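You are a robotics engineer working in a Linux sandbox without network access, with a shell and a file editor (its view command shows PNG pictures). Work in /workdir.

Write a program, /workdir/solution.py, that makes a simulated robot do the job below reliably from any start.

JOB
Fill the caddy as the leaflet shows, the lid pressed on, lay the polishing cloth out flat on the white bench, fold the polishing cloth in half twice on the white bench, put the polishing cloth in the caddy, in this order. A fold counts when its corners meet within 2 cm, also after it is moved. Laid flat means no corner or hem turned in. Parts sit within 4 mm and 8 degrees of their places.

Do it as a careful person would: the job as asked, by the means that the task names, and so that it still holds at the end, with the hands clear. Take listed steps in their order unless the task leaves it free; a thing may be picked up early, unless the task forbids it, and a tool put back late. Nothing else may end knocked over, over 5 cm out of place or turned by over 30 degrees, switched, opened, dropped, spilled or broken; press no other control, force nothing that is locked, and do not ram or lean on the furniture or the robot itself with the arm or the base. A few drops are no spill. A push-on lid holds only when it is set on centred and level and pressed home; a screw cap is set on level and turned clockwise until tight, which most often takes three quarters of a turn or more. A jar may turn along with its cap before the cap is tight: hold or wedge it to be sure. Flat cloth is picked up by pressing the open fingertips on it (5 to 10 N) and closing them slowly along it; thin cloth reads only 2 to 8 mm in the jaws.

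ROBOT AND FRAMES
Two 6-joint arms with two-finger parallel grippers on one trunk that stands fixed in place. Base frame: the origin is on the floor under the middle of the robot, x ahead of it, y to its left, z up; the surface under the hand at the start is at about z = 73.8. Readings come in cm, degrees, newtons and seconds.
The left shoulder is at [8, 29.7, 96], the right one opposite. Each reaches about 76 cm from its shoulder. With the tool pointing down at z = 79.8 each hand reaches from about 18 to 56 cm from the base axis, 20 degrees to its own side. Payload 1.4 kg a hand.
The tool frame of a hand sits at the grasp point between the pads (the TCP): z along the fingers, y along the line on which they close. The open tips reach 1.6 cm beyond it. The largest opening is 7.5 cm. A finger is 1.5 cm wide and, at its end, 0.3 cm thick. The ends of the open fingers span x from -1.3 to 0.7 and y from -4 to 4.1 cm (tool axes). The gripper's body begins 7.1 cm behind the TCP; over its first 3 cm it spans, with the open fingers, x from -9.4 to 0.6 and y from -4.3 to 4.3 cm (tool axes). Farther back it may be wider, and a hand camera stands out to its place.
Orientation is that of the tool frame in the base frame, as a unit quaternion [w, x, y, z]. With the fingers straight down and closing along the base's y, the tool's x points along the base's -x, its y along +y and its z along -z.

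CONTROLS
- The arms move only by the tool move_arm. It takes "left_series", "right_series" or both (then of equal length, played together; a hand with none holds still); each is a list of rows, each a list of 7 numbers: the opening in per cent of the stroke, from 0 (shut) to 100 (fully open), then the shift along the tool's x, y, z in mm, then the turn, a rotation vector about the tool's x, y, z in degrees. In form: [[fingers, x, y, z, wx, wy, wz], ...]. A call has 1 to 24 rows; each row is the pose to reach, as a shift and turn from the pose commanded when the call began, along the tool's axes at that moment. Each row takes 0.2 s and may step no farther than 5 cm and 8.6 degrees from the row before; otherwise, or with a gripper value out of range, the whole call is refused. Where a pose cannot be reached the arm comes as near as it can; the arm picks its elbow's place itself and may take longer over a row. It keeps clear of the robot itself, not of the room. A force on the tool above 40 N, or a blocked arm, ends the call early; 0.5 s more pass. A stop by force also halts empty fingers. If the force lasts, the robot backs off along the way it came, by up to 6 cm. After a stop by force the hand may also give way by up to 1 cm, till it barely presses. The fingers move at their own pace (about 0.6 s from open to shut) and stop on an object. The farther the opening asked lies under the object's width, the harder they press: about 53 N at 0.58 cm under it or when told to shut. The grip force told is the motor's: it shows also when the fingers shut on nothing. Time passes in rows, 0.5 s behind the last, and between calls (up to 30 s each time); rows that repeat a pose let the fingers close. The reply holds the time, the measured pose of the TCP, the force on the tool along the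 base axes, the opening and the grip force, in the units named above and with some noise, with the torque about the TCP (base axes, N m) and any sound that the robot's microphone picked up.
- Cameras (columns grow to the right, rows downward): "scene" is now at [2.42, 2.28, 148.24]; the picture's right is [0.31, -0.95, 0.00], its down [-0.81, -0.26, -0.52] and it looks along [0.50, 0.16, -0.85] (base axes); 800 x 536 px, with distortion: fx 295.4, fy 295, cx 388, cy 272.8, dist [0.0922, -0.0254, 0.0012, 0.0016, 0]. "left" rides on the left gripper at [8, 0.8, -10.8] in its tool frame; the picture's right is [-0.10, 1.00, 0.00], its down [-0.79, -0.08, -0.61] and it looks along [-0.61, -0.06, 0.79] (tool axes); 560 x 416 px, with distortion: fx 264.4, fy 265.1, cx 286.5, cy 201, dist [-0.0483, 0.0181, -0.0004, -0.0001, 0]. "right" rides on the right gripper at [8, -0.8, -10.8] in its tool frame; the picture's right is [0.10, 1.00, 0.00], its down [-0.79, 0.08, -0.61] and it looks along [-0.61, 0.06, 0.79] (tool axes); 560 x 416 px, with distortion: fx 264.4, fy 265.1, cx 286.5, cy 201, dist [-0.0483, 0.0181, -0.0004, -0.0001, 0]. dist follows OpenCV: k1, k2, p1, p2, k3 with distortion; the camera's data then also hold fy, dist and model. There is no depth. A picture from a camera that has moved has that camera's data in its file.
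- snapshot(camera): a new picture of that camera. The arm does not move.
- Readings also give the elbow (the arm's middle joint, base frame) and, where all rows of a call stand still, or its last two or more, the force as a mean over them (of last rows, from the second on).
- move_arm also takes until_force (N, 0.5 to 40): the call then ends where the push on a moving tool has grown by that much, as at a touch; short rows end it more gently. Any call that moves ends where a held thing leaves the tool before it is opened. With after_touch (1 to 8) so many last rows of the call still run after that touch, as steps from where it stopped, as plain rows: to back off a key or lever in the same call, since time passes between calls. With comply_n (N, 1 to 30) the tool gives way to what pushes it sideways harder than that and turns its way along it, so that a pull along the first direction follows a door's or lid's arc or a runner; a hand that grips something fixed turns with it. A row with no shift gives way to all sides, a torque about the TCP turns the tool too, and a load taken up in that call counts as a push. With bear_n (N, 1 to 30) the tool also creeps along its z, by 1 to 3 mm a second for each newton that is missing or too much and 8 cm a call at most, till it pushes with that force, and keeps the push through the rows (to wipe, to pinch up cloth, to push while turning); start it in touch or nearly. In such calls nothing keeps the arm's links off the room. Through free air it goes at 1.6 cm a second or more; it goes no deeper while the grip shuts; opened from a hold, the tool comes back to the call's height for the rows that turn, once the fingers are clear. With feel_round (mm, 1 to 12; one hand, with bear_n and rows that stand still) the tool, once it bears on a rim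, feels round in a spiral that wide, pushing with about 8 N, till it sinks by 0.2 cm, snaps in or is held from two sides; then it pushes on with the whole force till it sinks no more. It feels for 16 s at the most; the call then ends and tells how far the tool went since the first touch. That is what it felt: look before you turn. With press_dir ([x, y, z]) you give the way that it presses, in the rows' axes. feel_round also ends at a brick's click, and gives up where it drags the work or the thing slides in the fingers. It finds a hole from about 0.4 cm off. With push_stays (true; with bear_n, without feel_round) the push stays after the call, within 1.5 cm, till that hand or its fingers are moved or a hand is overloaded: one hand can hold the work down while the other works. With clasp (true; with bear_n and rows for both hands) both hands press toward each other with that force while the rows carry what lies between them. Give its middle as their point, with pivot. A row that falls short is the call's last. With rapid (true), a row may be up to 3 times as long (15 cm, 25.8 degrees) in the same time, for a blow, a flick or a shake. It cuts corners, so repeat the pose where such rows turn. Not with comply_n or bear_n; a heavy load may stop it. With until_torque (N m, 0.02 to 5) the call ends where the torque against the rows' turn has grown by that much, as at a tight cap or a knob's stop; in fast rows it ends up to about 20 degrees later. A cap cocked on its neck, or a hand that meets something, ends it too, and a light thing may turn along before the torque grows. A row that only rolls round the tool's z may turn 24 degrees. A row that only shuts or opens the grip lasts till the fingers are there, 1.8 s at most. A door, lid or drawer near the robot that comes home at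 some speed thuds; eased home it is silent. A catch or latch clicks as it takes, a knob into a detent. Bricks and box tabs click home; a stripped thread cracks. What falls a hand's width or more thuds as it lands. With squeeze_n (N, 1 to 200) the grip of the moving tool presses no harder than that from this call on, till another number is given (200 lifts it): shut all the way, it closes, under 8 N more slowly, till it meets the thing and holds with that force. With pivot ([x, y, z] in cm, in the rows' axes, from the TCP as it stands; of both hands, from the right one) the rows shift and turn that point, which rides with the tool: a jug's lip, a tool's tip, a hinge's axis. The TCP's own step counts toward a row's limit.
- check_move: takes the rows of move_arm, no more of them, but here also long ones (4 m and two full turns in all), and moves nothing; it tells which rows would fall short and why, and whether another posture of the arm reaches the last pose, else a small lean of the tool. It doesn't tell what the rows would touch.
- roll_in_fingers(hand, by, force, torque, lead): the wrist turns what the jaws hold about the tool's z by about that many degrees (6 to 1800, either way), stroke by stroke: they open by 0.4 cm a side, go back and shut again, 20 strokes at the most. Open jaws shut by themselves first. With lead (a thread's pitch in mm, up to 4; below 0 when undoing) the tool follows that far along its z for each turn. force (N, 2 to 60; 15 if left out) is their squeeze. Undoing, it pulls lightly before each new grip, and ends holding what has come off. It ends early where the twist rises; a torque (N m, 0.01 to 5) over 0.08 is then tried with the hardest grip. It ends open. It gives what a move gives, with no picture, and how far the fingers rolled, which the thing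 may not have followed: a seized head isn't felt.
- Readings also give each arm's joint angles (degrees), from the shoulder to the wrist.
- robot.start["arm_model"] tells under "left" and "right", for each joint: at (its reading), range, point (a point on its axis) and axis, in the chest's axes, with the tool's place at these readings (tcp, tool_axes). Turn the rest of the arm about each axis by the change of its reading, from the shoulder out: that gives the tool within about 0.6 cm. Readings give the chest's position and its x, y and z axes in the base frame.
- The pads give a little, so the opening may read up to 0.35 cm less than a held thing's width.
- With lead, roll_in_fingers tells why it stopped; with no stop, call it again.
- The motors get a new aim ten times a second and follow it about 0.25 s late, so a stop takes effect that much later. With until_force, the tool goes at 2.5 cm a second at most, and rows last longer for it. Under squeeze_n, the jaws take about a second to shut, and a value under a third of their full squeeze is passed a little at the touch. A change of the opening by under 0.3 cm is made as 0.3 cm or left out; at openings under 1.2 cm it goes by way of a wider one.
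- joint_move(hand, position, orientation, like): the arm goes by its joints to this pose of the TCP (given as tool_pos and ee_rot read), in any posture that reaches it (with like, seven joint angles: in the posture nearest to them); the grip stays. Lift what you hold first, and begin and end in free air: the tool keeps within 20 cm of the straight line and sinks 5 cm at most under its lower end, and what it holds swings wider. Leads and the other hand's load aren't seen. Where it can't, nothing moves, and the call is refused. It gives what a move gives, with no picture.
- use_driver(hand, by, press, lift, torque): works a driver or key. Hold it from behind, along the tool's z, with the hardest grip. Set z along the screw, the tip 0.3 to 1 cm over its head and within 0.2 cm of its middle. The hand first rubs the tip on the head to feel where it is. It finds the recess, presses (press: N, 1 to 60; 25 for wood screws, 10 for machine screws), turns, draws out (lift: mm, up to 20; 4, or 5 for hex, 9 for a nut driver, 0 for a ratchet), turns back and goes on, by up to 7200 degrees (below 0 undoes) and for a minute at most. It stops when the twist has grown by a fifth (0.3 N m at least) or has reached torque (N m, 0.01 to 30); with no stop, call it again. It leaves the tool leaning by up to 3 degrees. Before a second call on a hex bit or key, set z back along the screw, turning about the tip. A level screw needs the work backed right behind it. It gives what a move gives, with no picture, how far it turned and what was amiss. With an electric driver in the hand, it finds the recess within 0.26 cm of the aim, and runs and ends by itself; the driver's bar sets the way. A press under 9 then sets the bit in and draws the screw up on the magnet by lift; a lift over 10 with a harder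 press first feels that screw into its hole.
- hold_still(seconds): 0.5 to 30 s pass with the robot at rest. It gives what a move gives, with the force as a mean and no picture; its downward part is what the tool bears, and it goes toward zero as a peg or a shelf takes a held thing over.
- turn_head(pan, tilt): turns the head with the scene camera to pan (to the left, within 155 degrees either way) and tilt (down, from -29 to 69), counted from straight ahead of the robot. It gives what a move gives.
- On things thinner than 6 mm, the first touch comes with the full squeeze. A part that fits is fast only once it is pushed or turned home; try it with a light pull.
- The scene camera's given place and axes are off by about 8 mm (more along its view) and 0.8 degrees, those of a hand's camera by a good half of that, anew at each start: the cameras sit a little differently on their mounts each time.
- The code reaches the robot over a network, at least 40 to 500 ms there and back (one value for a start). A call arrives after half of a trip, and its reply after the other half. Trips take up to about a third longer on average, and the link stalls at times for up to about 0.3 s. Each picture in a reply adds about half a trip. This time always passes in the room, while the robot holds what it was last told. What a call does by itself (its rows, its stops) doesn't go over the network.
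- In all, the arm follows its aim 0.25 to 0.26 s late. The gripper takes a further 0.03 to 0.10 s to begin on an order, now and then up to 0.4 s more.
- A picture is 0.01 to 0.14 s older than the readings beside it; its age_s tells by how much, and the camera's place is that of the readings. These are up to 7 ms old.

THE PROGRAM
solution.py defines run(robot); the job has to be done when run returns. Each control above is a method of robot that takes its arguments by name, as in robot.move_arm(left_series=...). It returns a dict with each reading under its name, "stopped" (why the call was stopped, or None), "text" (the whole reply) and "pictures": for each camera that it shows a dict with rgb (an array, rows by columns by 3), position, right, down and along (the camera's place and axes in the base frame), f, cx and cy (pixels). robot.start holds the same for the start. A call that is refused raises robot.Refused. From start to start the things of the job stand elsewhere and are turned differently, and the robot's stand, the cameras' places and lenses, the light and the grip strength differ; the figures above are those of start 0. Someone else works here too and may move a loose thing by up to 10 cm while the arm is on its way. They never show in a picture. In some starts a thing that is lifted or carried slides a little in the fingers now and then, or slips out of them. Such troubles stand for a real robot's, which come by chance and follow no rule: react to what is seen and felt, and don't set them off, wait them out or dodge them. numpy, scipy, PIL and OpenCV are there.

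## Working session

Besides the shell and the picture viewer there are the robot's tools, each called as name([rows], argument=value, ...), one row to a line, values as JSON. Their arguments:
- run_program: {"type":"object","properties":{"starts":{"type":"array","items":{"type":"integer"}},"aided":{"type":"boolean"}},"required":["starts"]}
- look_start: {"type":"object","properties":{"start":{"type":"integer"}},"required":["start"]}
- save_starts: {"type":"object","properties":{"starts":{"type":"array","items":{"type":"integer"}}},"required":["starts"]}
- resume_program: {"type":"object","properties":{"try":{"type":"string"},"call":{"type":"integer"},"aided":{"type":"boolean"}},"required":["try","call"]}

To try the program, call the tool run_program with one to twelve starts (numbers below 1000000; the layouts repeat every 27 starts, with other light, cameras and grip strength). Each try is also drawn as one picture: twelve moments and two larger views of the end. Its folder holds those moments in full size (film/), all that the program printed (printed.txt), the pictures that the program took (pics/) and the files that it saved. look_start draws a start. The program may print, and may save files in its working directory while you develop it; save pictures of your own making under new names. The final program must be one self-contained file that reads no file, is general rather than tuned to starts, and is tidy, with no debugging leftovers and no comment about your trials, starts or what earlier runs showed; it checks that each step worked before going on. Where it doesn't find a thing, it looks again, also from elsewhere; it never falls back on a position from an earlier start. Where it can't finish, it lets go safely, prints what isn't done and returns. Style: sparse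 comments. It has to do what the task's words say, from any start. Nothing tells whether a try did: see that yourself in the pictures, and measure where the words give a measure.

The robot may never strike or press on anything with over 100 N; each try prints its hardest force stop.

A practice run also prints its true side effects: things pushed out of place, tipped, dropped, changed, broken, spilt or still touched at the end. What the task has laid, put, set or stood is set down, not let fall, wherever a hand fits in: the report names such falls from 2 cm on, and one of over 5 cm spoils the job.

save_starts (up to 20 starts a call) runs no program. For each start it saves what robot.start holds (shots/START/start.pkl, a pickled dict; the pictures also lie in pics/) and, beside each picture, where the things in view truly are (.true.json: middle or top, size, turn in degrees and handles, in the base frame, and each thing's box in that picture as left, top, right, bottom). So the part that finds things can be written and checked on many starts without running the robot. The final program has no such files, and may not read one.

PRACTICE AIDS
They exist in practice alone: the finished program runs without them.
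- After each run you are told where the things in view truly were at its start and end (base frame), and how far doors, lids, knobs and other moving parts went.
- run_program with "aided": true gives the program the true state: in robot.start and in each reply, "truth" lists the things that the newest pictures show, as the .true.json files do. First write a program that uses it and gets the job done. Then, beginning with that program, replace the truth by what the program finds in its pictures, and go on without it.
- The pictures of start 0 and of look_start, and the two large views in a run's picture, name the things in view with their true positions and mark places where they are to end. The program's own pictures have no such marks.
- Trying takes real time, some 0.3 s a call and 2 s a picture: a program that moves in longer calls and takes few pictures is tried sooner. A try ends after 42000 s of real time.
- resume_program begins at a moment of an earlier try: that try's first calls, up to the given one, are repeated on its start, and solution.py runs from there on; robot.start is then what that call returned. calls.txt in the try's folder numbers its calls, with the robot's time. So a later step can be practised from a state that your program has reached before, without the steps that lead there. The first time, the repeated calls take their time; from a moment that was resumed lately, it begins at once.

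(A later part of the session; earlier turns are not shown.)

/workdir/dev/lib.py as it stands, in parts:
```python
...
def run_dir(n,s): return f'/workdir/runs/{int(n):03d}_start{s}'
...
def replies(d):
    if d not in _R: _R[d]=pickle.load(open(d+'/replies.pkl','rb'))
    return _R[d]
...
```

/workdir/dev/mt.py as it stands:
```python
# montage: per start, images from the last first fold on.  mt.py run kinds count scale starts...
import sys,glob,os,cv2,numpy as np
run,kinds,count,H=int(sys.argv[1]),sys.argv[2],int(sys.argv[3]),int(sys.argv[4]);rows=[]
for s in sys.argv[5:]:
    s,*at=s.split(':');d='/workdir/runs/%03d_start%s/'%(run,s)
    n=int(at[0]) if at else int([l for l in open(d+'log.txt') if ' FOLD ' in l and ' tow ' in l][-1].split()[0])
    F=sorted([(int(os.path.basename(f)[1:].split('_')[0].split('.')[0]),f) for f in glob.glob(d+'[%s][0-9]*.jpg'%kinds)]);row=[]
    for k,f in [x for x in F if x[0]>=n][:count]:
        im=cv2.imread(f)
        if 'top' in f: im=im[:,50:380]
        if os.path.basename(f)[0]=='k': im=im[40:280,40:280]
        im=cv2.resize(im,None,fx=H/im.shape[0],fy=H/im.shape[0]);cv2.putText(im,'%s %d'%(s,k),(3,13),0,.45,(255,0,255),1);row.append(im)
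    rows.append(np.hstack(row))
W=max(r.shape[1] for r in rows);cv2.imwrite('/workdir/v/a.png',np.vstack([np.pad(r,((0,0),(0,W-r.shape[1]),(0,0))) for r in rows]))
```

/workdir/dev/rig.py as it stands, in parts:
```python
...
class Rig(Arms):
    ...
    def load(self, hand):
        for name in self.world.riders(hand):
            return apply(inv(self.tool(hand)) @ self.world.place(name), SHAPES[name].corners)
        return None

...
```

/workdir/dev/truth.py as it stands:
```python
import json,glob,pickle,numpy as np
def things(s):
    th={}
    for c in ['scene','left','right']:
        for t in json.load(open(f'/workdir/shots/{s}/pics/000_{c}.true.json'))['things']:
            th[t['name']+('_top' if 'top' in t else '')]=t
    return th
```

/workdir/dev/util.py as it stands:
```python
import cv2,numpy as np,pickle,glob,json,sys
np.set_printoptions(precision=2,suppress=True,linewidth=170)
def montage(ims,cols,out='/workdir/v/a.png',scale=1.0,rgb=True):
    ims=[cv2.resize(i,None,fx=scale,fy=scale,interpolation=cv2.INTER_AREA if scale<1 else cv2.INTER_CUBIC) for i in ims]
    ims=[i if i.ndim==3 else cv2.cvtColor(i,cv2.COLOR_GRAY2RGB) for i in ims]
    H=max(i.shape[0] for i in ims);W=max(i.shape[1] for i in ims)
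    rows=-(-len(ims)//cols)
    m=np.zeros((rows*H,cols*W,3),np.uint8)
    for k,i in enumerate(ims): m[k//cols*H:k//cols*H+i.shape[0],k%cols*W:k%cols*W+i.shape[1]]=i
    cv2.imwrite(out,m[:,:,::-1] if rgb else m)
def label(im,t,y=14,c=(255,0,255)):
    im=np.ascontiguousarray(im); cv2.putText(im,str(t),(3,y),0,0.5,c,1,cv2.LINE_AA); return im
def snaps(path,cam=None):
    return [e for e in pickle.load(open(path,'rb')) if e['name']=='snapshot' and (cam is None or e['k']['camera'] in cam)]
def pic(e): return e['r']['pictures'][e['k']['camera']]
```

View /workdir/v/a.png

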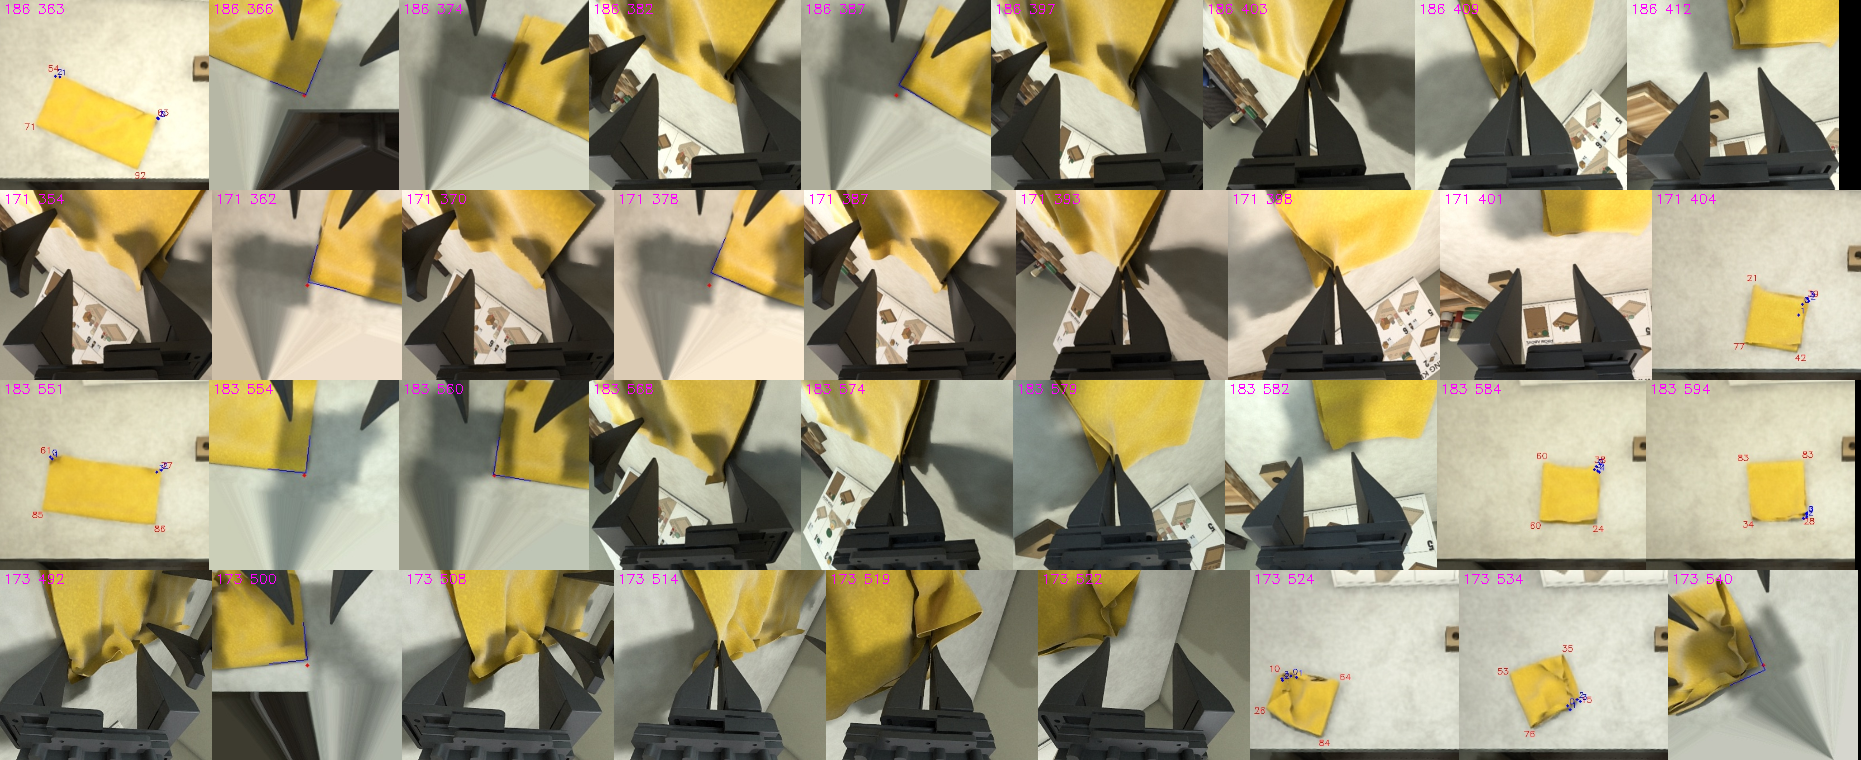

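```bash
cd /workdir/dev && cat > t56.py <<'E'
# true corners relative to the tool per call
from lib import *
np.set_printoptions(precision=1,suppress=True,linewidth=200)
d=run_dir(sys.argv[1],sys.argv[2]);R=pickle.load(open(d+'/replies.pkl','rb'));h=sys.argv[5]
for i in range(int(sys.argv[3]),int(sys.argv[4])+1):
    n,k,r=R[i];t=r.get('truth');t=t['things'] if isinstance(t,dict) else t
    c=[x for x in t or [] if x['name']=='polishing cloth']
    p=np.array(r.get(h+'_tool_pos',[0,0,0]))
    print(i,n,len(k.get(h+'_series',[])),p,*(np.array(c[0]['own_corners'])-p*[1,1,0] if c and p.any() else []))
E
python t56.py 127 186 386 410 left; python t56.py 127 171 346 356 left;  python t56.py 127 171 387 398 left; grep corner ../runs/127_start186/log.txt | tail -5; grep corner ../runs/127_start171/log.txt | tail -6
```

```text
386 move_arm 5 [43.  30.5 81.4] [ -0.6 -32.4  74.9] [10.8 -7.1 74.1] [11.3 -6.3 74.1] [ -0.1 -32.1  74.2]
387 snapshot 0 [0 0 0]
388 move_arm 14 [50.4 21.9 78.2] [ -8.  -23.8  74.9] [ 3.3  1.5 74.1] [ 3.9  2.3 74.1] [ -7.5 -23.5  74.2]
389 move_arm 3 [50.3 22.6 77.6] [ -7.9 -24.5  74.9] [ 3.4  0.8 74.1] [ 4.   1.6 74.1] [ -7.4 -24.2  74.2]
390 move_arm 3 [50.3 22.5 76.6] [ -7.9 -24.4  74.9] [ 3.4  0.9 74.1] [ 4.   1.7 74.1] [ -7.4 -24.1  74.2]
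391 move_arm 2 [50.1 22.6 76.3] [ -7.7 -24.5  74.9] [ 3.6  0.8 74.1] [ 4.2  1.6 74.1] [ -7.2 -24.2  74.2]
392 move_arm 2 [50.  22.6 76.1] [ -7.6 -24.5  74.9] [ 3.7  0.8 74.1] [ 4.2  1.6 74.1] [ -7.1 -24.2  74.2]
393 move_arm 2 [50.  22.6 76. ] [ -7.6 -24.5  74.9] [ 3.7  0.8 74.1] [ 4.2  1.6 74.1] [ -7.1 -24.2  74.2]
394 move_arm 16 [46.2 25.4 77.1] [ -3.8 -27.3  74.9] [ 7.3 -1.7 74.1] [ 7.7 -0.8 74. ] [ -3.3 -27.   74.2]
395 move_arm 5 [42.5 25.7 77.3] [ -0.1 -27.6  74.9] [10.4 -1.4 74.2] [10.8 -0.5 74.2] [  0.4 -27.3  74.2]
396 move_arm 14 [48.1 22.3 77.5] [ -5.8 -24.3  74.9] [ 6.6 -1.2 74.1] [ 7.2 -0.5 74.1] [ -5.2 -24.   74.2]
397 snapshot 0 [0 0 0]
398 move_arm 13 [49.  24.4 76.2] [ -6.8 -26.4  74.9] [ 5.6 -3.1 74.2] [ 6.2 -2.6 74.1] [ -6.1 -26.1  74.2]
399 move_arm 3 [49.2 24.3 75.8] [ -6.9 -26.3  74.9] [ 5.2 -2.9 74.5] [ 5.9 -2.5 74.5] [ -6.3 -26.   74.2]
400 move_arm 2 [49.2 24.3 75.8] [ -6.9 -26.3  74.9] [ 5.2 -2.9 74.5] [ 5.9 -2.5 74.5] [ -6.3 -26.   74.2]
401 move_arm 0 [49.2 24.3 75.8] [ -7.8 -26.8  74.8] [ 5.2 -2.9 74.5] [ 5.9 -2.5 74.5] [ -7.2 -26.5  74.2]
402 move_arm 4 [49.2 24.8 77.5] [ -8.  -27.2  74.8] [ 5.3 -2.9 75.6] [ 6.  -2.6 75.7] [ -7.3 -26.9  74.2]
403 snapshot 0 [0 0 0]
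404 move_arm 0 [49.2 24.8 77.5] [ -8.  -27.3  74.8] [ 5.3 -2.9 75.6] [ 6.  -2.7 75.7] [ -7.3 -27.   74.2]
405 move_arm 24 [38.1 20.1 80.7] [  3.6 -22.1  74.9] [-1.3 -4.4 76.7] [-0.7 -5.6 77.4] [  4.3 -21.8  74.2]
406 move_arm 24 [36.6  1.5 78.1] [ 5.1 -3.5 74.8] [ 0.1  1.6 74.3] [ 1.   0.8 74.4] [ 5.8 -3.2 74.2]
407 move_arm 4 [38.   0.2 77.9] [ 3.7 -2.2 74.8] [-0.   1.5 74.2] [ 1.1  0.8 74.3] [ 4.4 -1.9 74.2]
408 move_arm 3 [37.9 -0.3 77.8] [ 3.8 -1.6 74.8] [ 0.2  1.9 74.2] [ 1.3  1.  74.2] [ 4.5 -1.5 74.1]
409 snapshot 0 [0 0 0]
410 move_arm 2 [37.9 -0.2 77.8] [ 3.8 -1.8 74.9] [ 0.1  1.7 74.3] [ 1.3  1.  74.2] [ 4.5 -1.6 74.1]
346 snapshot 0 [0 0 0]
347 move_arm 13 [53.  16.7 79.2] [ 4.1  1.4 75.2] [ 3.8  0.3 76.3] [ -7.  -25.7  75.3] [ -5.8 -25.4  74.5]
348 move_arm 3 [53.8 16.6 79.3] [ 3.3  1.5 75.2] [ 3.   0.4 76.3] [ -7.8 -25.6  75.3] [ -6.6 -25.3  74.5]
349 move_arm 3 [53.6 16.4 78.3] [ 3.5  1.7 75.2] [ 3.1  0.6 76.3] [ -7.6 -25.4  75.3] [ -6.4 -25.1  74.5]
350 move_arm 2 [53.4 16.5 77.9] [ 3.7  1.6 75.2] [ 3.4  0.5 76.3] [ -7.4 -25.5  75.3] [ -6.2 -25.2  74.5]
351 move_arm 16 [47.6 18.6 78.3] [ 9.1  0.1 74.8] [ 9.1 -1.2 75.5] [ -1.6 -27.6  75.3] [ -0.4 -27.3  74.5]
352 move_arm 5 [45.2 18.9 78.5] [11.4 -0.1 74.7] [11.4 -1.4 75.4] [  0.8 -27.9  75.3] [  2.  -27.6  74.5]
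353 move_arm 14 [51.3 16.  79.4] [ 6.1  1.6 74.9] [ 5.9  0.2 76.1] [ -5.3 -25.   75.3] [ -4.1 -24.7  74.5]
354 snapshot 0 [0 0 0]
355 move_arm 13 [52.1 18.  77.8] [ 5.3 -0.4 75. ] [ 5.  -1.7 76.2] [ -6.1 -27.   75.3] [ -4.9 -26.7  74.5]
356 move_arm 3 [52.3 18.5 77.5] [ 5.1 -0.9 74.9] [ 4.8 -2.3 76.3] [ -6.3 -27.5  75.3] [ -5.1 -27.2  74.5]
387 snapshot 0 [0 0 0]
388 move_arm 13 [53.4 15.7 77.2] [ 5.2 -2.1 74.6] [ 4.8 -3.1 75.8] [ -7.4 -24.7  75.3] [ -6.2 -24.4  74.5]
389 move_arm 3 [53.4 16.1 77. ] [ 5.1 -2.4 74.5] [ 4.5 -3.9 76.4] [ -7.4 -25.1  75.3] [ -6.2 -24.8  74.5]
390 move_arm 2 [53.4 16.1 76.9] [ 5.2 -2.4 74.5] [ 4.6 -3.8 76.3] [ -7.4 -25.1  75.3] [ -6.2 -24.8  74.5]
391 move_arm 0 [53.4 16.1 76.9] [ 5.1 -2.4 74.5] [ 4.5 -3.9 76.3] [ -7.4 -25.2  75.3] [ -6.2 -24.9  74.5]
392 move_arm 4 [53.2 16.2 78.1] [ 5.2 -2.  75.2] [ 4.5 -4.  77.1] [ -7.2 -25.3  75.3] [ -6.  -25.   74.5]
393 snapshot 0 [0 0 0]
394 move_arm 0 [53.2 16.2 78.1] [ 5.2 -2.  75.2] [ 4.5 -4.  77.1] [ -7.2 -25.3  75.3] [ -6.  -25.   74.5]
395 move_arm 24 [37.5  7.1 80.2] [ 1.8 -4.4 76.2] [ 1.3 -4.  75.6] [  8.4 -16.3  75.3] [  9.6 -15.9  74.5]
396 move_arm 20 [42.2 -8.2 79.5] [ 3.2  0.7 75. ] [ 1.   1.8 74.9] [ 3.6 -1.1 75.3] [ 4.9 -0.8 74.5]
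397 move_arm 3 [42.1 -8.1 78.5] [ 3.3  0.6 75. ] [ 0.7  1.8 75. ] [ 3.7 -1.2 75.3] [ 5.  -0.9 74.5]
398 snapshot 0 [0 0 0]
353 763s   corner [0.3 0.2] seen-true [ 0.5 -0.1 -1.1]
366 798s   corner [ 0.2 -0.2] seen-true [-13.7   0.2  -1. ]
374 815s   corner [-0.5 -0.3] seen-true [-14.4  -0.2  -0.1]
387 843s   corner [ 1.7 -0.3] seen-true [-13.9  -2.5  -0.2]
422 928s   corner [0.6 0.6] seen-true [ 0.6  0.2 -0.2]
327 553s   corner [-0.   0.1] seen-true [-0.6 -0.  -0. ]
339 578s   corner [-0.1 -0.9] seen-true [-13.7  -0.8  -0.8]
346 592s   corner [-0.5  0.1] seen-true [-15.6   0.   -0.7]
362 620s   corner [0.5 0.1] seen-true [-15.6  -0.5  -0.2]
378 648s   corner [ 2.  -0.2] seen-true [-14.9  -2.8  -0.9]
420 743s   corner [0.  0.2] seen-true [-0.7  0.2 -0. ]
```

```bash
cd /workdir/dev && python mt.py 127 km 8 200 182:313 183:329 181:823 174:334 177:317
```

```text
(no output)
```

View /workdir/v/a.png

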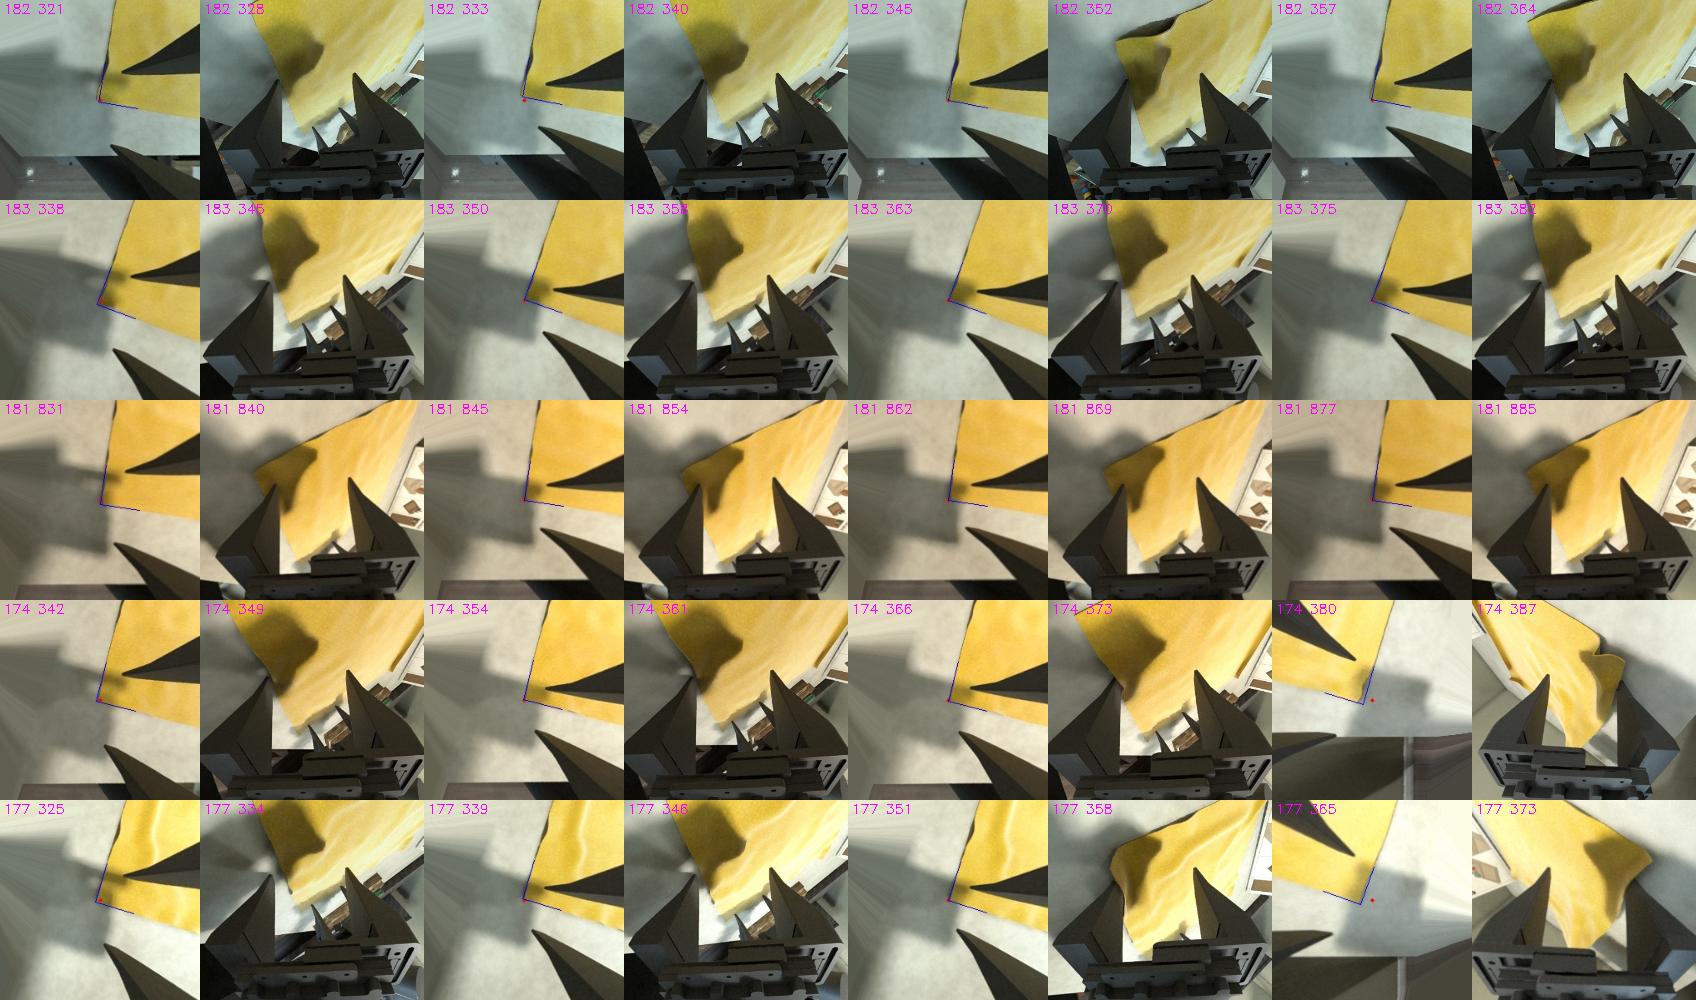

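```bash
cd /workdir/dev && for s in 182 183 174 177 181 171 178; do echo == $s; grep -E ' (T . under|sweep|corner|touch) ' ../runs/127_start$s/log.txt | awk '/b -?36/{p=1} {a[NR]=$0} END{n=0;for(i=1;i<=NR;i++) if(a[i]~/under.* b -?36/ && n<3){print a[i-3];print a[i-1];print a[i];print a[i+1];n++}}' | cut -c1-150; done
```

```text
== 182
321 642s   corner [-0.2 -0.3] seen-true [ 0.1 -1.1  0.1]
324 649s touch left [-0.11  0.03  0.16]
328 657s T l under 7.14 tip [6.4 3.5 2.4] b 36 l 0 1[-0.2 1.3 0.0] 
328 657s sweep left 15 7.14 0.00
333 666s   corner [-0.4  0.4] seen-true [-0.1 -0.9  0.1]
336 674s touch left [-0.05  0.07  0.08]
340 681s T l under 6.95 tip [7.3 3.3 2.3] b 36 l 0 1[0.1 1.0 0.0] 
340 681s sweep left 9 6.95 0.00
345 691s   corner [ 0. -0.] seen-true [-0.  -1.   0.1]
348 699s touch left [-0.08 -0.02  0.2 ]
352 706s T l under 6.95 tip [3.7 4.0 2.5] b 36 l 0 1[-0.1 2.0 0.2] 
352 706s sweep left 20 6.95 0.00
== 183
338 658s   corner [-0.2 -0.8] seen-true [-0.7 -0.1  0. ]
341 665s touch left [-0.11  0.13 -0.13]
345 672s T l under 6.97 tip [7.6 2.7 1.8] b 36 l 0 0[0.7 0.1 0.1] 
345 672s sweep left 15 6.97 0.00
350 681s   corner [-0.1  0.1] seen-true [-0.7 -0.1  0. ]
354 690s touch left [-0.14  0.1  -0.01]
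358 697s T l under 6.97 tip [8.1 2.5 1.8] b 36 l 0 0[0.7 0.0 0.1] 
358 697s sweep left 9 6.97 0.00
363 706s   corner [0. 0.] seen-true [-0.7 -0.   0. ]
366 714s touch left [-0.11  0.12 -0.17]
370 720s T l under 6.97 tip [8.8 2.5 1.7] b 36 l 0 0[0.7 0.0 0.1] 
370 720s sweep left 20 6.97 0.00
== 174
342 626s   corner [-0.5 -0.3] seen-true [-0.3 -1.5 -0. ]
345 633s touch left [-0.15 -0.   -0.07]
349 639s T l under 6.95 tip [7.3 3.3 2.1] b 36 l 0 0[0.3 1.5 0.1] 
349 639s sweep left 15 6.95 0.00
354 648s   corner [-0.2  0.1] seen-true [-0.4 -1.5 -0. ]
357 654s touch left [-0.14  0.11 -0.07]
361 660s T l under 6.95 tip [7.9 3.1 2.1] b 36 l 0 0[0.4 1.5 0.1] 
361 660s sweep left 9 6.95 0.00
366 669s   corner [ 0.  -0.1] seen-true [-0.4 -1.5 -0. ]
369 675s touch left [-0.16  0.08 -0.05]
373 682s T l under 6.95 tip [6.3 3.6 2.1] b 36 l 0 0[0.4 1.5 0.1] 
376 688s sweep left 20 0.22 0.70
== 177
325 593s   corner [-0.7 -0.5] seen-true [-0.9 -0.8 -0.2]
330 603s touch left [-0.41  0.24 -0.28]
334 610s T l under 6.96 tip [9.7 2.4 1.6] b 36 l 0 1[0.9 0.8 0.3] 
334 610s sweep left 15 6.96 0.00
339 619s   corner [-0.3  0.2] seen-true [-1.1 -0.7 -0.2]
342 627s touch left [-0.02  0.05 -0.04]
346 634s T l under 6.96 tip [8.4 2.9 1.7] b 36 l 0 1[1.1 0.7 0.3] 
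346 634s sweep left 9 6.96 0.00
351 644s   corner [0. 0.] seen-true [-1.1 -0.7 -0.2]
354 651s touch left [-0.26  0.08 -0.12]
358 658s T l under 6.96 tip [2.7 5.1 2.8] b 36 l 0 1[1.1 1.6 2.1] 
361 665s sweep left 20 0.20 1.60
== 181
831 1397s   corner [ 0.1 -0.6] seen-true [-1.1 -0.2 -0.4]
836 1406s touch left [-0.47  0.13 -0.38]
840 1413s T l under 6.89 tip [2.9 4.4 2.1] b 36 l 0 0[1.1 0.2 0.5] 
840 1413s sweep left 15 6.89 0.70
845 1422s   corner [-0.1 -0. ] seen-true [-1.2 -0.2 -0.4]
850 1431s touch left [-0.38  0.23 -0.48]
854 1437s T l under 7.00 tip [2.7 4.5 1.9] b 36 l 0 0[1.2 0.2 0.5] 
857 1444s sweep left 9 0.00 0.70
862 1450s   corner [-0.  0.] seen-true [-1.2 -0.2 -0.4]
865 1457s touch left [-0.26  0.19 -0.11]
869 1464s T l under 7.00 tip [2.7 4.5 2.3] b 36 l 0 0[1.2 0.3 0.5] 
872 1470s sweep left 20 0.00 0.60
== 171
290 496s   corner [ 0.  -1.1] seen-true [-0.4 -1.3 -0. ]
295 504s touch left [-0.32  0.17 -0.33]
299 511s T l under 7.15 tip [2.8 4.5 2.2] b 36 l 0 1[-0.2 2.2 0.1] 
302 516s sweep left 15 0.20 1.30
306 522s   corner [ 1.3 -1.1] seen-true [-0.5 -0.6 -0. ]
310 530s touch right [-0.06  0.04 -0.04]
314 535s T r under 6.95 tip [3.1 4.8 2.5] b -36 l 0 2[0.0 1.0 0.5] 
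317 540s sweep right 15 0.20 1.20
== 178
289 512s   corner [-0.3 -0.9] seen-true [-0.9 -0.  -0. ]
293 520s touch left [-0.32  0.08 -0.09]
297 526s T l under 7.00 tip [2.5 4.8 2.5] b 36 l 0 1[0.7 1.0 1.4] 
300 533s sweep left 15 0.20 1.70
304 539s   corner [ 0.3 -0. ] seen-true [ 0.9 -0.3 -0.2]
307 546s touch right [0.12 0.08 0.21]
311 551s T r under 6.97 tip [3.0 4.6 2.8] b -36 l 0 0[-1.1 0.7 0.9] 
314 558s sweep right 15 0.20 1.60
```

```bash
cd /workdir/dev && cat > t57.py <<'E'
from lib import *
np.set_printoptions(precision=1,suppress=True,linewidth=220)
d=run_dir(sys.argv[1],sys.argv[2]);R=pickle.load(open(d+'/replies.pkl','rb'));h=sys.argv[5]
for i in range(int(sys.argv[3]),int(sys.argv[4])+1):
    n,k,r=R[i]
    if h+'_tool_pos' in r: print(i,n[:5],len(k.get(h+'_series',[])),np.array(k.get(h+'_series',[[0]])[-1]),np.array(r[h+'_tool_pos']),np.array(r[h+'_joint angles']),r[h+'_wrist_force'],{a:b for a,b in r.items() if b and not a.startswith(('left_','right_','chest','head','clock','truth','pictures','view'))})
E
python t57.py 127 183 339 345 left; python t57.py 127 177 328 334 left; python t57.py 127 177 353 358 left;  python t57.py 127 171 293 299 left; cat kin.py
```

```text
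339 move_ 16 [  93.3 -129.1   15.7   58.7  -15.     1.1    8.7] [39.6 24.9 77.9] [   9.1   20.4    0.   132.7   13.8   76.6 -100.1] [-0.4, 1.5, 2.7] {"left joints allow a turn about the tool's z of": [10.0, -230.0]}
340 move_ 3 [93.3  1.7 -2.  12.  -0.1  0.   0.9] [39.7 24.9 76.6] [   9.2   22.9    0.   133.3   10.5   76.6 -100.2] [-1.8, 0.6, 4.2] {"left joints allow a turn about the tool's z of": [10.0, -230.0]}
341 move_ 2 [93.3 -0.2 -3.2  0.1  0.6 -0.6 -1. ] [39.6 24.9 76.5] [   9.1   22.9    0.   133.3   10.6   76.4 -100.2] [-1.4, 0.2, 1.9] {"left joints allow a turn about the tool's z of": [10.0, -230.0]}
342 move_ 16 [ 93.3  65.3   3.5 -14.4 -17.5  -0.    3.4] [39.5 27.2 77. ] [  -5.5   21.     0.   143.8   -4.8   55.7 -110.9] [-5.7, -3.8, 20.9] {"left joints allow a turn about the tool's z of": [0.0, -240.0]}
343 move_ 5 [93.3 27.2 18.2 -8.9 -4.6  0.7  0. ] [40.4 29.1 77.2] [ -10.    22.4    0.   142.8   -5.3   52.9 -113.7] [-14.2, -8.3, 15.8] {"left joints allow a turn about the tool's z of": [0.0, -240.0]}
344 move_ 1 [93.3  3.2  2.5 -1.6  0.1  1.   0.3] [40.5 29.3 77.2] [  -9.9   22.3    0.   142.5   -4.9   53.5 -113.9] [-10.2, -6.2, 12.4] {"left joints allow a turn about the tool's z of": [0.0, -240.0]}
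328 move_ 3 [93.3  7.3 -9.8 10.4  0.8  1.3  0.3] [38.2 20.  76.2] [ 18.7  23.3   0.  134.1   6.7  78.2 -84.4] [0.0, -0.7, 2.7] {"left joints allow a turn about the tool's z of": [30.0, -210.0]}
329 move_ 2 [93.3 -0.5 -3.9 -0.   0.8 -0.5 -0.7] [38.  20.2 76. ] [ 18.6  23.5   0.  134.3   6.8  78.  -84.4] [0.7, -0.3, 2.9] {"left joints allow a turn about the tool's z of": [30.0, -210.0]}
330 move_ 2 [93.3  0.6 -0.6  2.5 -0.  -0.   0. ] [38.  20.1 76. ] [ 18.6  23.5   0.  134.3   6.8  78.1 -84.4] [-0.2, 0.6, 3.8] {"left joints allow a turn about the tool's z of": [30.0, -210.0]}
331 move_ 16 [ 93.3  62.7  10.9 -16.  -17.5  -1.5   3.8] [37.8 21.6 76.6] [  5.9  20.3   0.  148.7 -15.   58.1 -93.6] [-10.2, -6.0, 22.8] {"left joints allow a turn about the tool's z of": [20.0, -230.0]}
332 move_ 5 [93.3 22.1 19.1 -7.8 -4.5  0.1  1.3] [38.1 22.4 76.7] [  1.7  21.5   0.  148.5 -15.5  52.8 -97.2] [-9.8, -10.0, 16.0] {"left joints allow a turn about the tool's z of": [10.0, -230.0]}
333 move_ 1 [93.3  3.3  3.1 -1.5 -0.2  1.1  0.2] [38.1 22.5 76.7] [  1.7  21.5   0.  148.5 -15.5  52.9 -97.4] [-11.3, -8.8, 13.6] {"left joints allow a turn about the tool's z of": [10.0, -230.0]}
353 move_ 3 [93.3 -0.3 -4.1 12.8 -0.1 -1.2  0.1] [38.3 20.2 76.6] [ 18.2  20.8   0.  139.3  -1.   77.6 -85.1] [0.8, 0.2, 2.2] {"left joints allow a turn about the tool's z of": [30.0, -210.0]}
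354 move_ 2 [93.3  2.9 -4.2 -0.9  0.9  0.6 -0.4] [38.  20.3 76.4] [ 18.1  20.9   0.  139.8  -1.2  77.7 -85.1] [1.1, 0.7, 0.9] {"left joints allow a turn about the tool's z of": [30.0, -210.0]}
355 move_ 16 [ 93.3  63.9  13.1 -11.8 -12.8  -1.2   2.8] [39.8 24.  76.7] [  4.5  20.9   0.  147.3 -16.4  64.2 -96.3] [-4.3, -1.3, 15.3] {"left joints allow a turn about the tool's z of": [10.0, -230.0]}
356 move_ 5 [93.3 22.3 18.9 -7.9 -4.4  0.1  1.3] [42.2 28.1 77.3] [  -1.4   22.3    0.   146.6  -20.5   66.1 -102.3] [-1.0, -2.5, 2.6] {"left joints allow a turn about the tool's z of": [10.0, -230.0]}
357 move_ 1 [93.3 -0.1 12.2 -5.5 -1.4  1.1  1.1] [42.7 28.4 77.6] [  -1.2   22.1    0.   146.3  -20.9   67.3 -102.3] [1.2, 0.9, 0.9] {"left joints allow a turn about the tool's z of": [10.0, -230.0]}
293 move_ 3 [93.3  2.2 -3.5  9.5 -0.1 -0.1 -0.1] [41.3  9.9 78. ] [ 32.7  29.6   0.  118.8  10.8  83.1 -73.6] [0.3, 1.3, 2.6] {"left joints allow a turn about the tool's z of": [40.0, -200.0]}
294 move_ 2 [93.3  1.7 -5.8  0.7  1.3 -0.  -0.1] [41.  10.2 77.7] [ 32.6  29.7   0.  119.3  10.7  83.  -73.7] [-0.2, -0.2, 2.0] {"left joints allow a turn about the tool's z of": [40.0, -200.0]}
295 move_ 2 [93.3  0.5 -0.6  2.2 -0.  -0.   0. ] [40.9 10.1 77.6] [ 32.7  29.8   0.  119.3  10.7  83.  -73.6] [-1.4, 1.9, 6.3] {"left joints allow a turn about the tool's z of": [40.0, -200.0]}
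296 move_ 16 [ 93.3  65.4  19.  -25.7 -19.   -0.8   3.9] [41.2 12.3 78.6] [ 24.7  22.9   0.  138.3 -16.3  70.8 -80.6] [-9.0, -7.4, 10.3] {"left joints allow a turn about the tool's z of": [30.0, -210.0]}
297 move_ 5 [93.3 21.9 12.8 -7.8 -3.7  0.1  1. ] [45.2 18.2 79.7] [ 17.6  22.8   0.  139.8 -22.4  77.2 -87.9] [-0.9, -0.7, 2.6] {"left joints allow a turn about the tool's z of": [20.0, -210.0]}
298 move_ 1 [93.3  2.9 -0.5  4.6  0.4  0.7 -0. ] [45.1 18.6 79.1] [ 17.5  24.2   0.  139.8 -23.1  78.3 -88. ] [-5.2, 1.2, 4.2] {"left joints allow a turn about the tool's z of": [20.0, -210.0]}
import contextlib
import itertools
from collections import namedtuple
from operator import itemgetter

import numpy as np
import cv2
from scipy import interpolate, ndimage, optimize, spatial
from scipy.spatial.transform import Rotation

HANDS = ("left", "right")
SIDE = {"left": 1.0, "right": -1.0}
OTHER = {"left": "right", "right": "left"}
UP = np.array([0.0, 0.0, 1.0])
by_score = itemgetter(0)


# ---------------------------------------------------------------- geometry

def unit(v):
    v = np.asarray(v, float)
    return v / np.maximum(np.linalg.norm(v, axis=-1, keepdims=True), 1e-9)


def norm(v):
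    return np.linalg.norm(v, axis=-1)


def rot_x(a):
    c, s = np.cos(np.radians(a)), np.sin(np.radians(a))
    return np.array([[1, 0, 0], [0, c, -s], [0, s, c]])


def rot_y(a):
    c, s = np.cos(np.radians(a)), np.sin(np.radians(a))
    return np.array([[c, 0, s], [0, 1, 0], [-s, 0, c]])


def rot_z(a):
    c, s = np.cos(np.radians(a)), np.sin(np.radians(a))
    return np.array([[c, -s, 0], [s, c, 0], [0, 0, 1]])


def rot_vec(v):
    return cv2.Rodrigues(np.radians(np.asarray(v, float)))[0]


def turn_of(R):
    return np.degrees(Rotation.from_matrix(R).as_rotvec())


def pose(R=None, p=(0, 0, 0)):
    T = np.eye(4)
    if R is not None:
        T[:3, :3] = R
    T[:3, 3] = p
    return T


def inv(T):
    return pose(T[:3, :3].T, -T[:3, :3].T @ T[:3, 3])


def apply(T, pts):
    return np.asarray(pts, float) @ T[:3, :3].T + T[:3, 3]


def shifted(T, d):
    return pose(T[:3, :3], T[:3, 3] + d)


def twist(v):
    return pose(rot_vec(v[3:]), v[:3])


def untwist(T):
    return np.r_[T[:3, 3], turn_of(T[:3, :3])]


def blend(A, B, t):
    return A @ twist(t * untwist(inv(A) @ B))


def wrap(a, period=360.0):
    return (a + period / 2) % period - period / 2


def heading(v):
    return np.degrees(np.arctan2(v[1], v[0]))


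def toward(a):
    return np.array([np.cos(np.radians(a)), np.sin(np.radians(a)), 0.0])


def tool_axes(azimuth, tilt):
    """Jaws level, fingers leaning from straight down toward the azimuth."""
    return rot_z(azimuth) @ rot_y(-tilt) @ np.diag([-1.0, 1.0, -1.0])


# ---------------------------------------------------------------- arm model

SHOULDER_OUT, UPPER_ARM, WRIST_LINK = 2.0, 26.4, 7.4
FOREARM = np.array([24.5, 0.0, 6.0])
WRIST_TO_TCP = np.array([4.4, 0.0, 16.63])
TOOL_AT_ZERO = np.array([[0.0, 0, 1], [0, 1, 0], [-1, 0, 0]])
JOINT_MIN = np.array([-145.0, -52, 27, -87, -86, -116])
JOINT_MAX = np.array([145.0, 116, 172, 87, 86, 116])


def arm_root(hand):
    return np.array([6.0, 30.0 * SIDE[hand], 96.0])


def chain(hand, q):
    """Tool pose and the points shoulder, elbow, forearm's end, wrist."""
    R = rot_z(q[0])
    shoulder = arm_root(hand) + R[:, 0] * SHOULDER_OUT
    R = R @ rot_y(q[1])
    elbow = shoulder + R[:, 2] * UPPER_ARM
    R = R @ rot_y(q[2] - 90)
    fore = elbow + R @ FOREARM
    R = R @ rot_y(q[3])
    wrist = fore + R[:, 0] * WRIST_LINK
    R = R @ rot_z(q[4]) @ rot_x(q[5]) @ TOOL_AT_ZERO
    return pose(R, wrist + R @ WRIST_TO_TCP), np.array([shoulder, elbow, fore, wrist])


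def fk(hand, q):
    return chain(hand, q)[0]


def ik(hand, T, strict=True):
    R = T[:3, :3]
    w = T[:3, 3] - R @ WRIST_TO_TCP - arm_root(hand)
    q1 = heading(w)
    M = rot_z(-q1) @ R @ TOOL_AT_ZERO.T
    q5 = np.degrees(np.arcsin(np.clip(M[1, 0], -1, 1)))
    pitch = np.degrees(np.arctan2(-M[2, 0], M[0, 0]))
    q6 = np.degrees(np.arctan2(-M[1, 2], M[1, 1]))
    out = np.hypot(w[0], w[1]) - SHOULDER_OUT - WRIST_LINK * np.cos(np.radians(pitch))
    up = w[2] + WRIST_LINK * np.sin(np.radians(pitch))
    a, b = UPPER_ARM, norm(FOREARM)
    c = (out * out + up * up - a * a - b * b) / (2 * a * b)
    if strict and abs(c) > 1:
        return None
    bend = np.arccos(np.clip(c, -1, 1))
    q2 = np.degrees(np.arctan2(out, up) - np.arctan2(b * np.sin(bend), a + b * np.cos(bend)))
    q3 = np.degrees(bend + np.arctan2(FOREARM[2], FOREARM[0]))
    q = np.array([q1, q2, q3, wrap(pitch + 90 - q2 - q3), q5, q6])
    if strict and ((q < JOINT_MIN) | (q > JOINT_MAX)).any():
        return None
    return q


def jacobian(hand, q):
    """Shift (cm) and turn (degrees) of the tool in base axes for each degree of a joint."""
    T, (shoulder, elbow, fore, wrist) = chain(hand, q)
    plane = rot_z(q[0])
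    axes = np.array([UP, plane[:, 1], plane[:, 1], plane[:, 1],
                     (plane @ rot_y(q[1] + q[2] + q[3] - 90))[:, 2], T[:3, 2]])
    at = np.array([arm_root(hand), shoulder, elbow, fore, wrist, wrist])
    return np.vstack([np.radians(np.cross(axes, T[:3, 3] - at)).T, axes.T])
```

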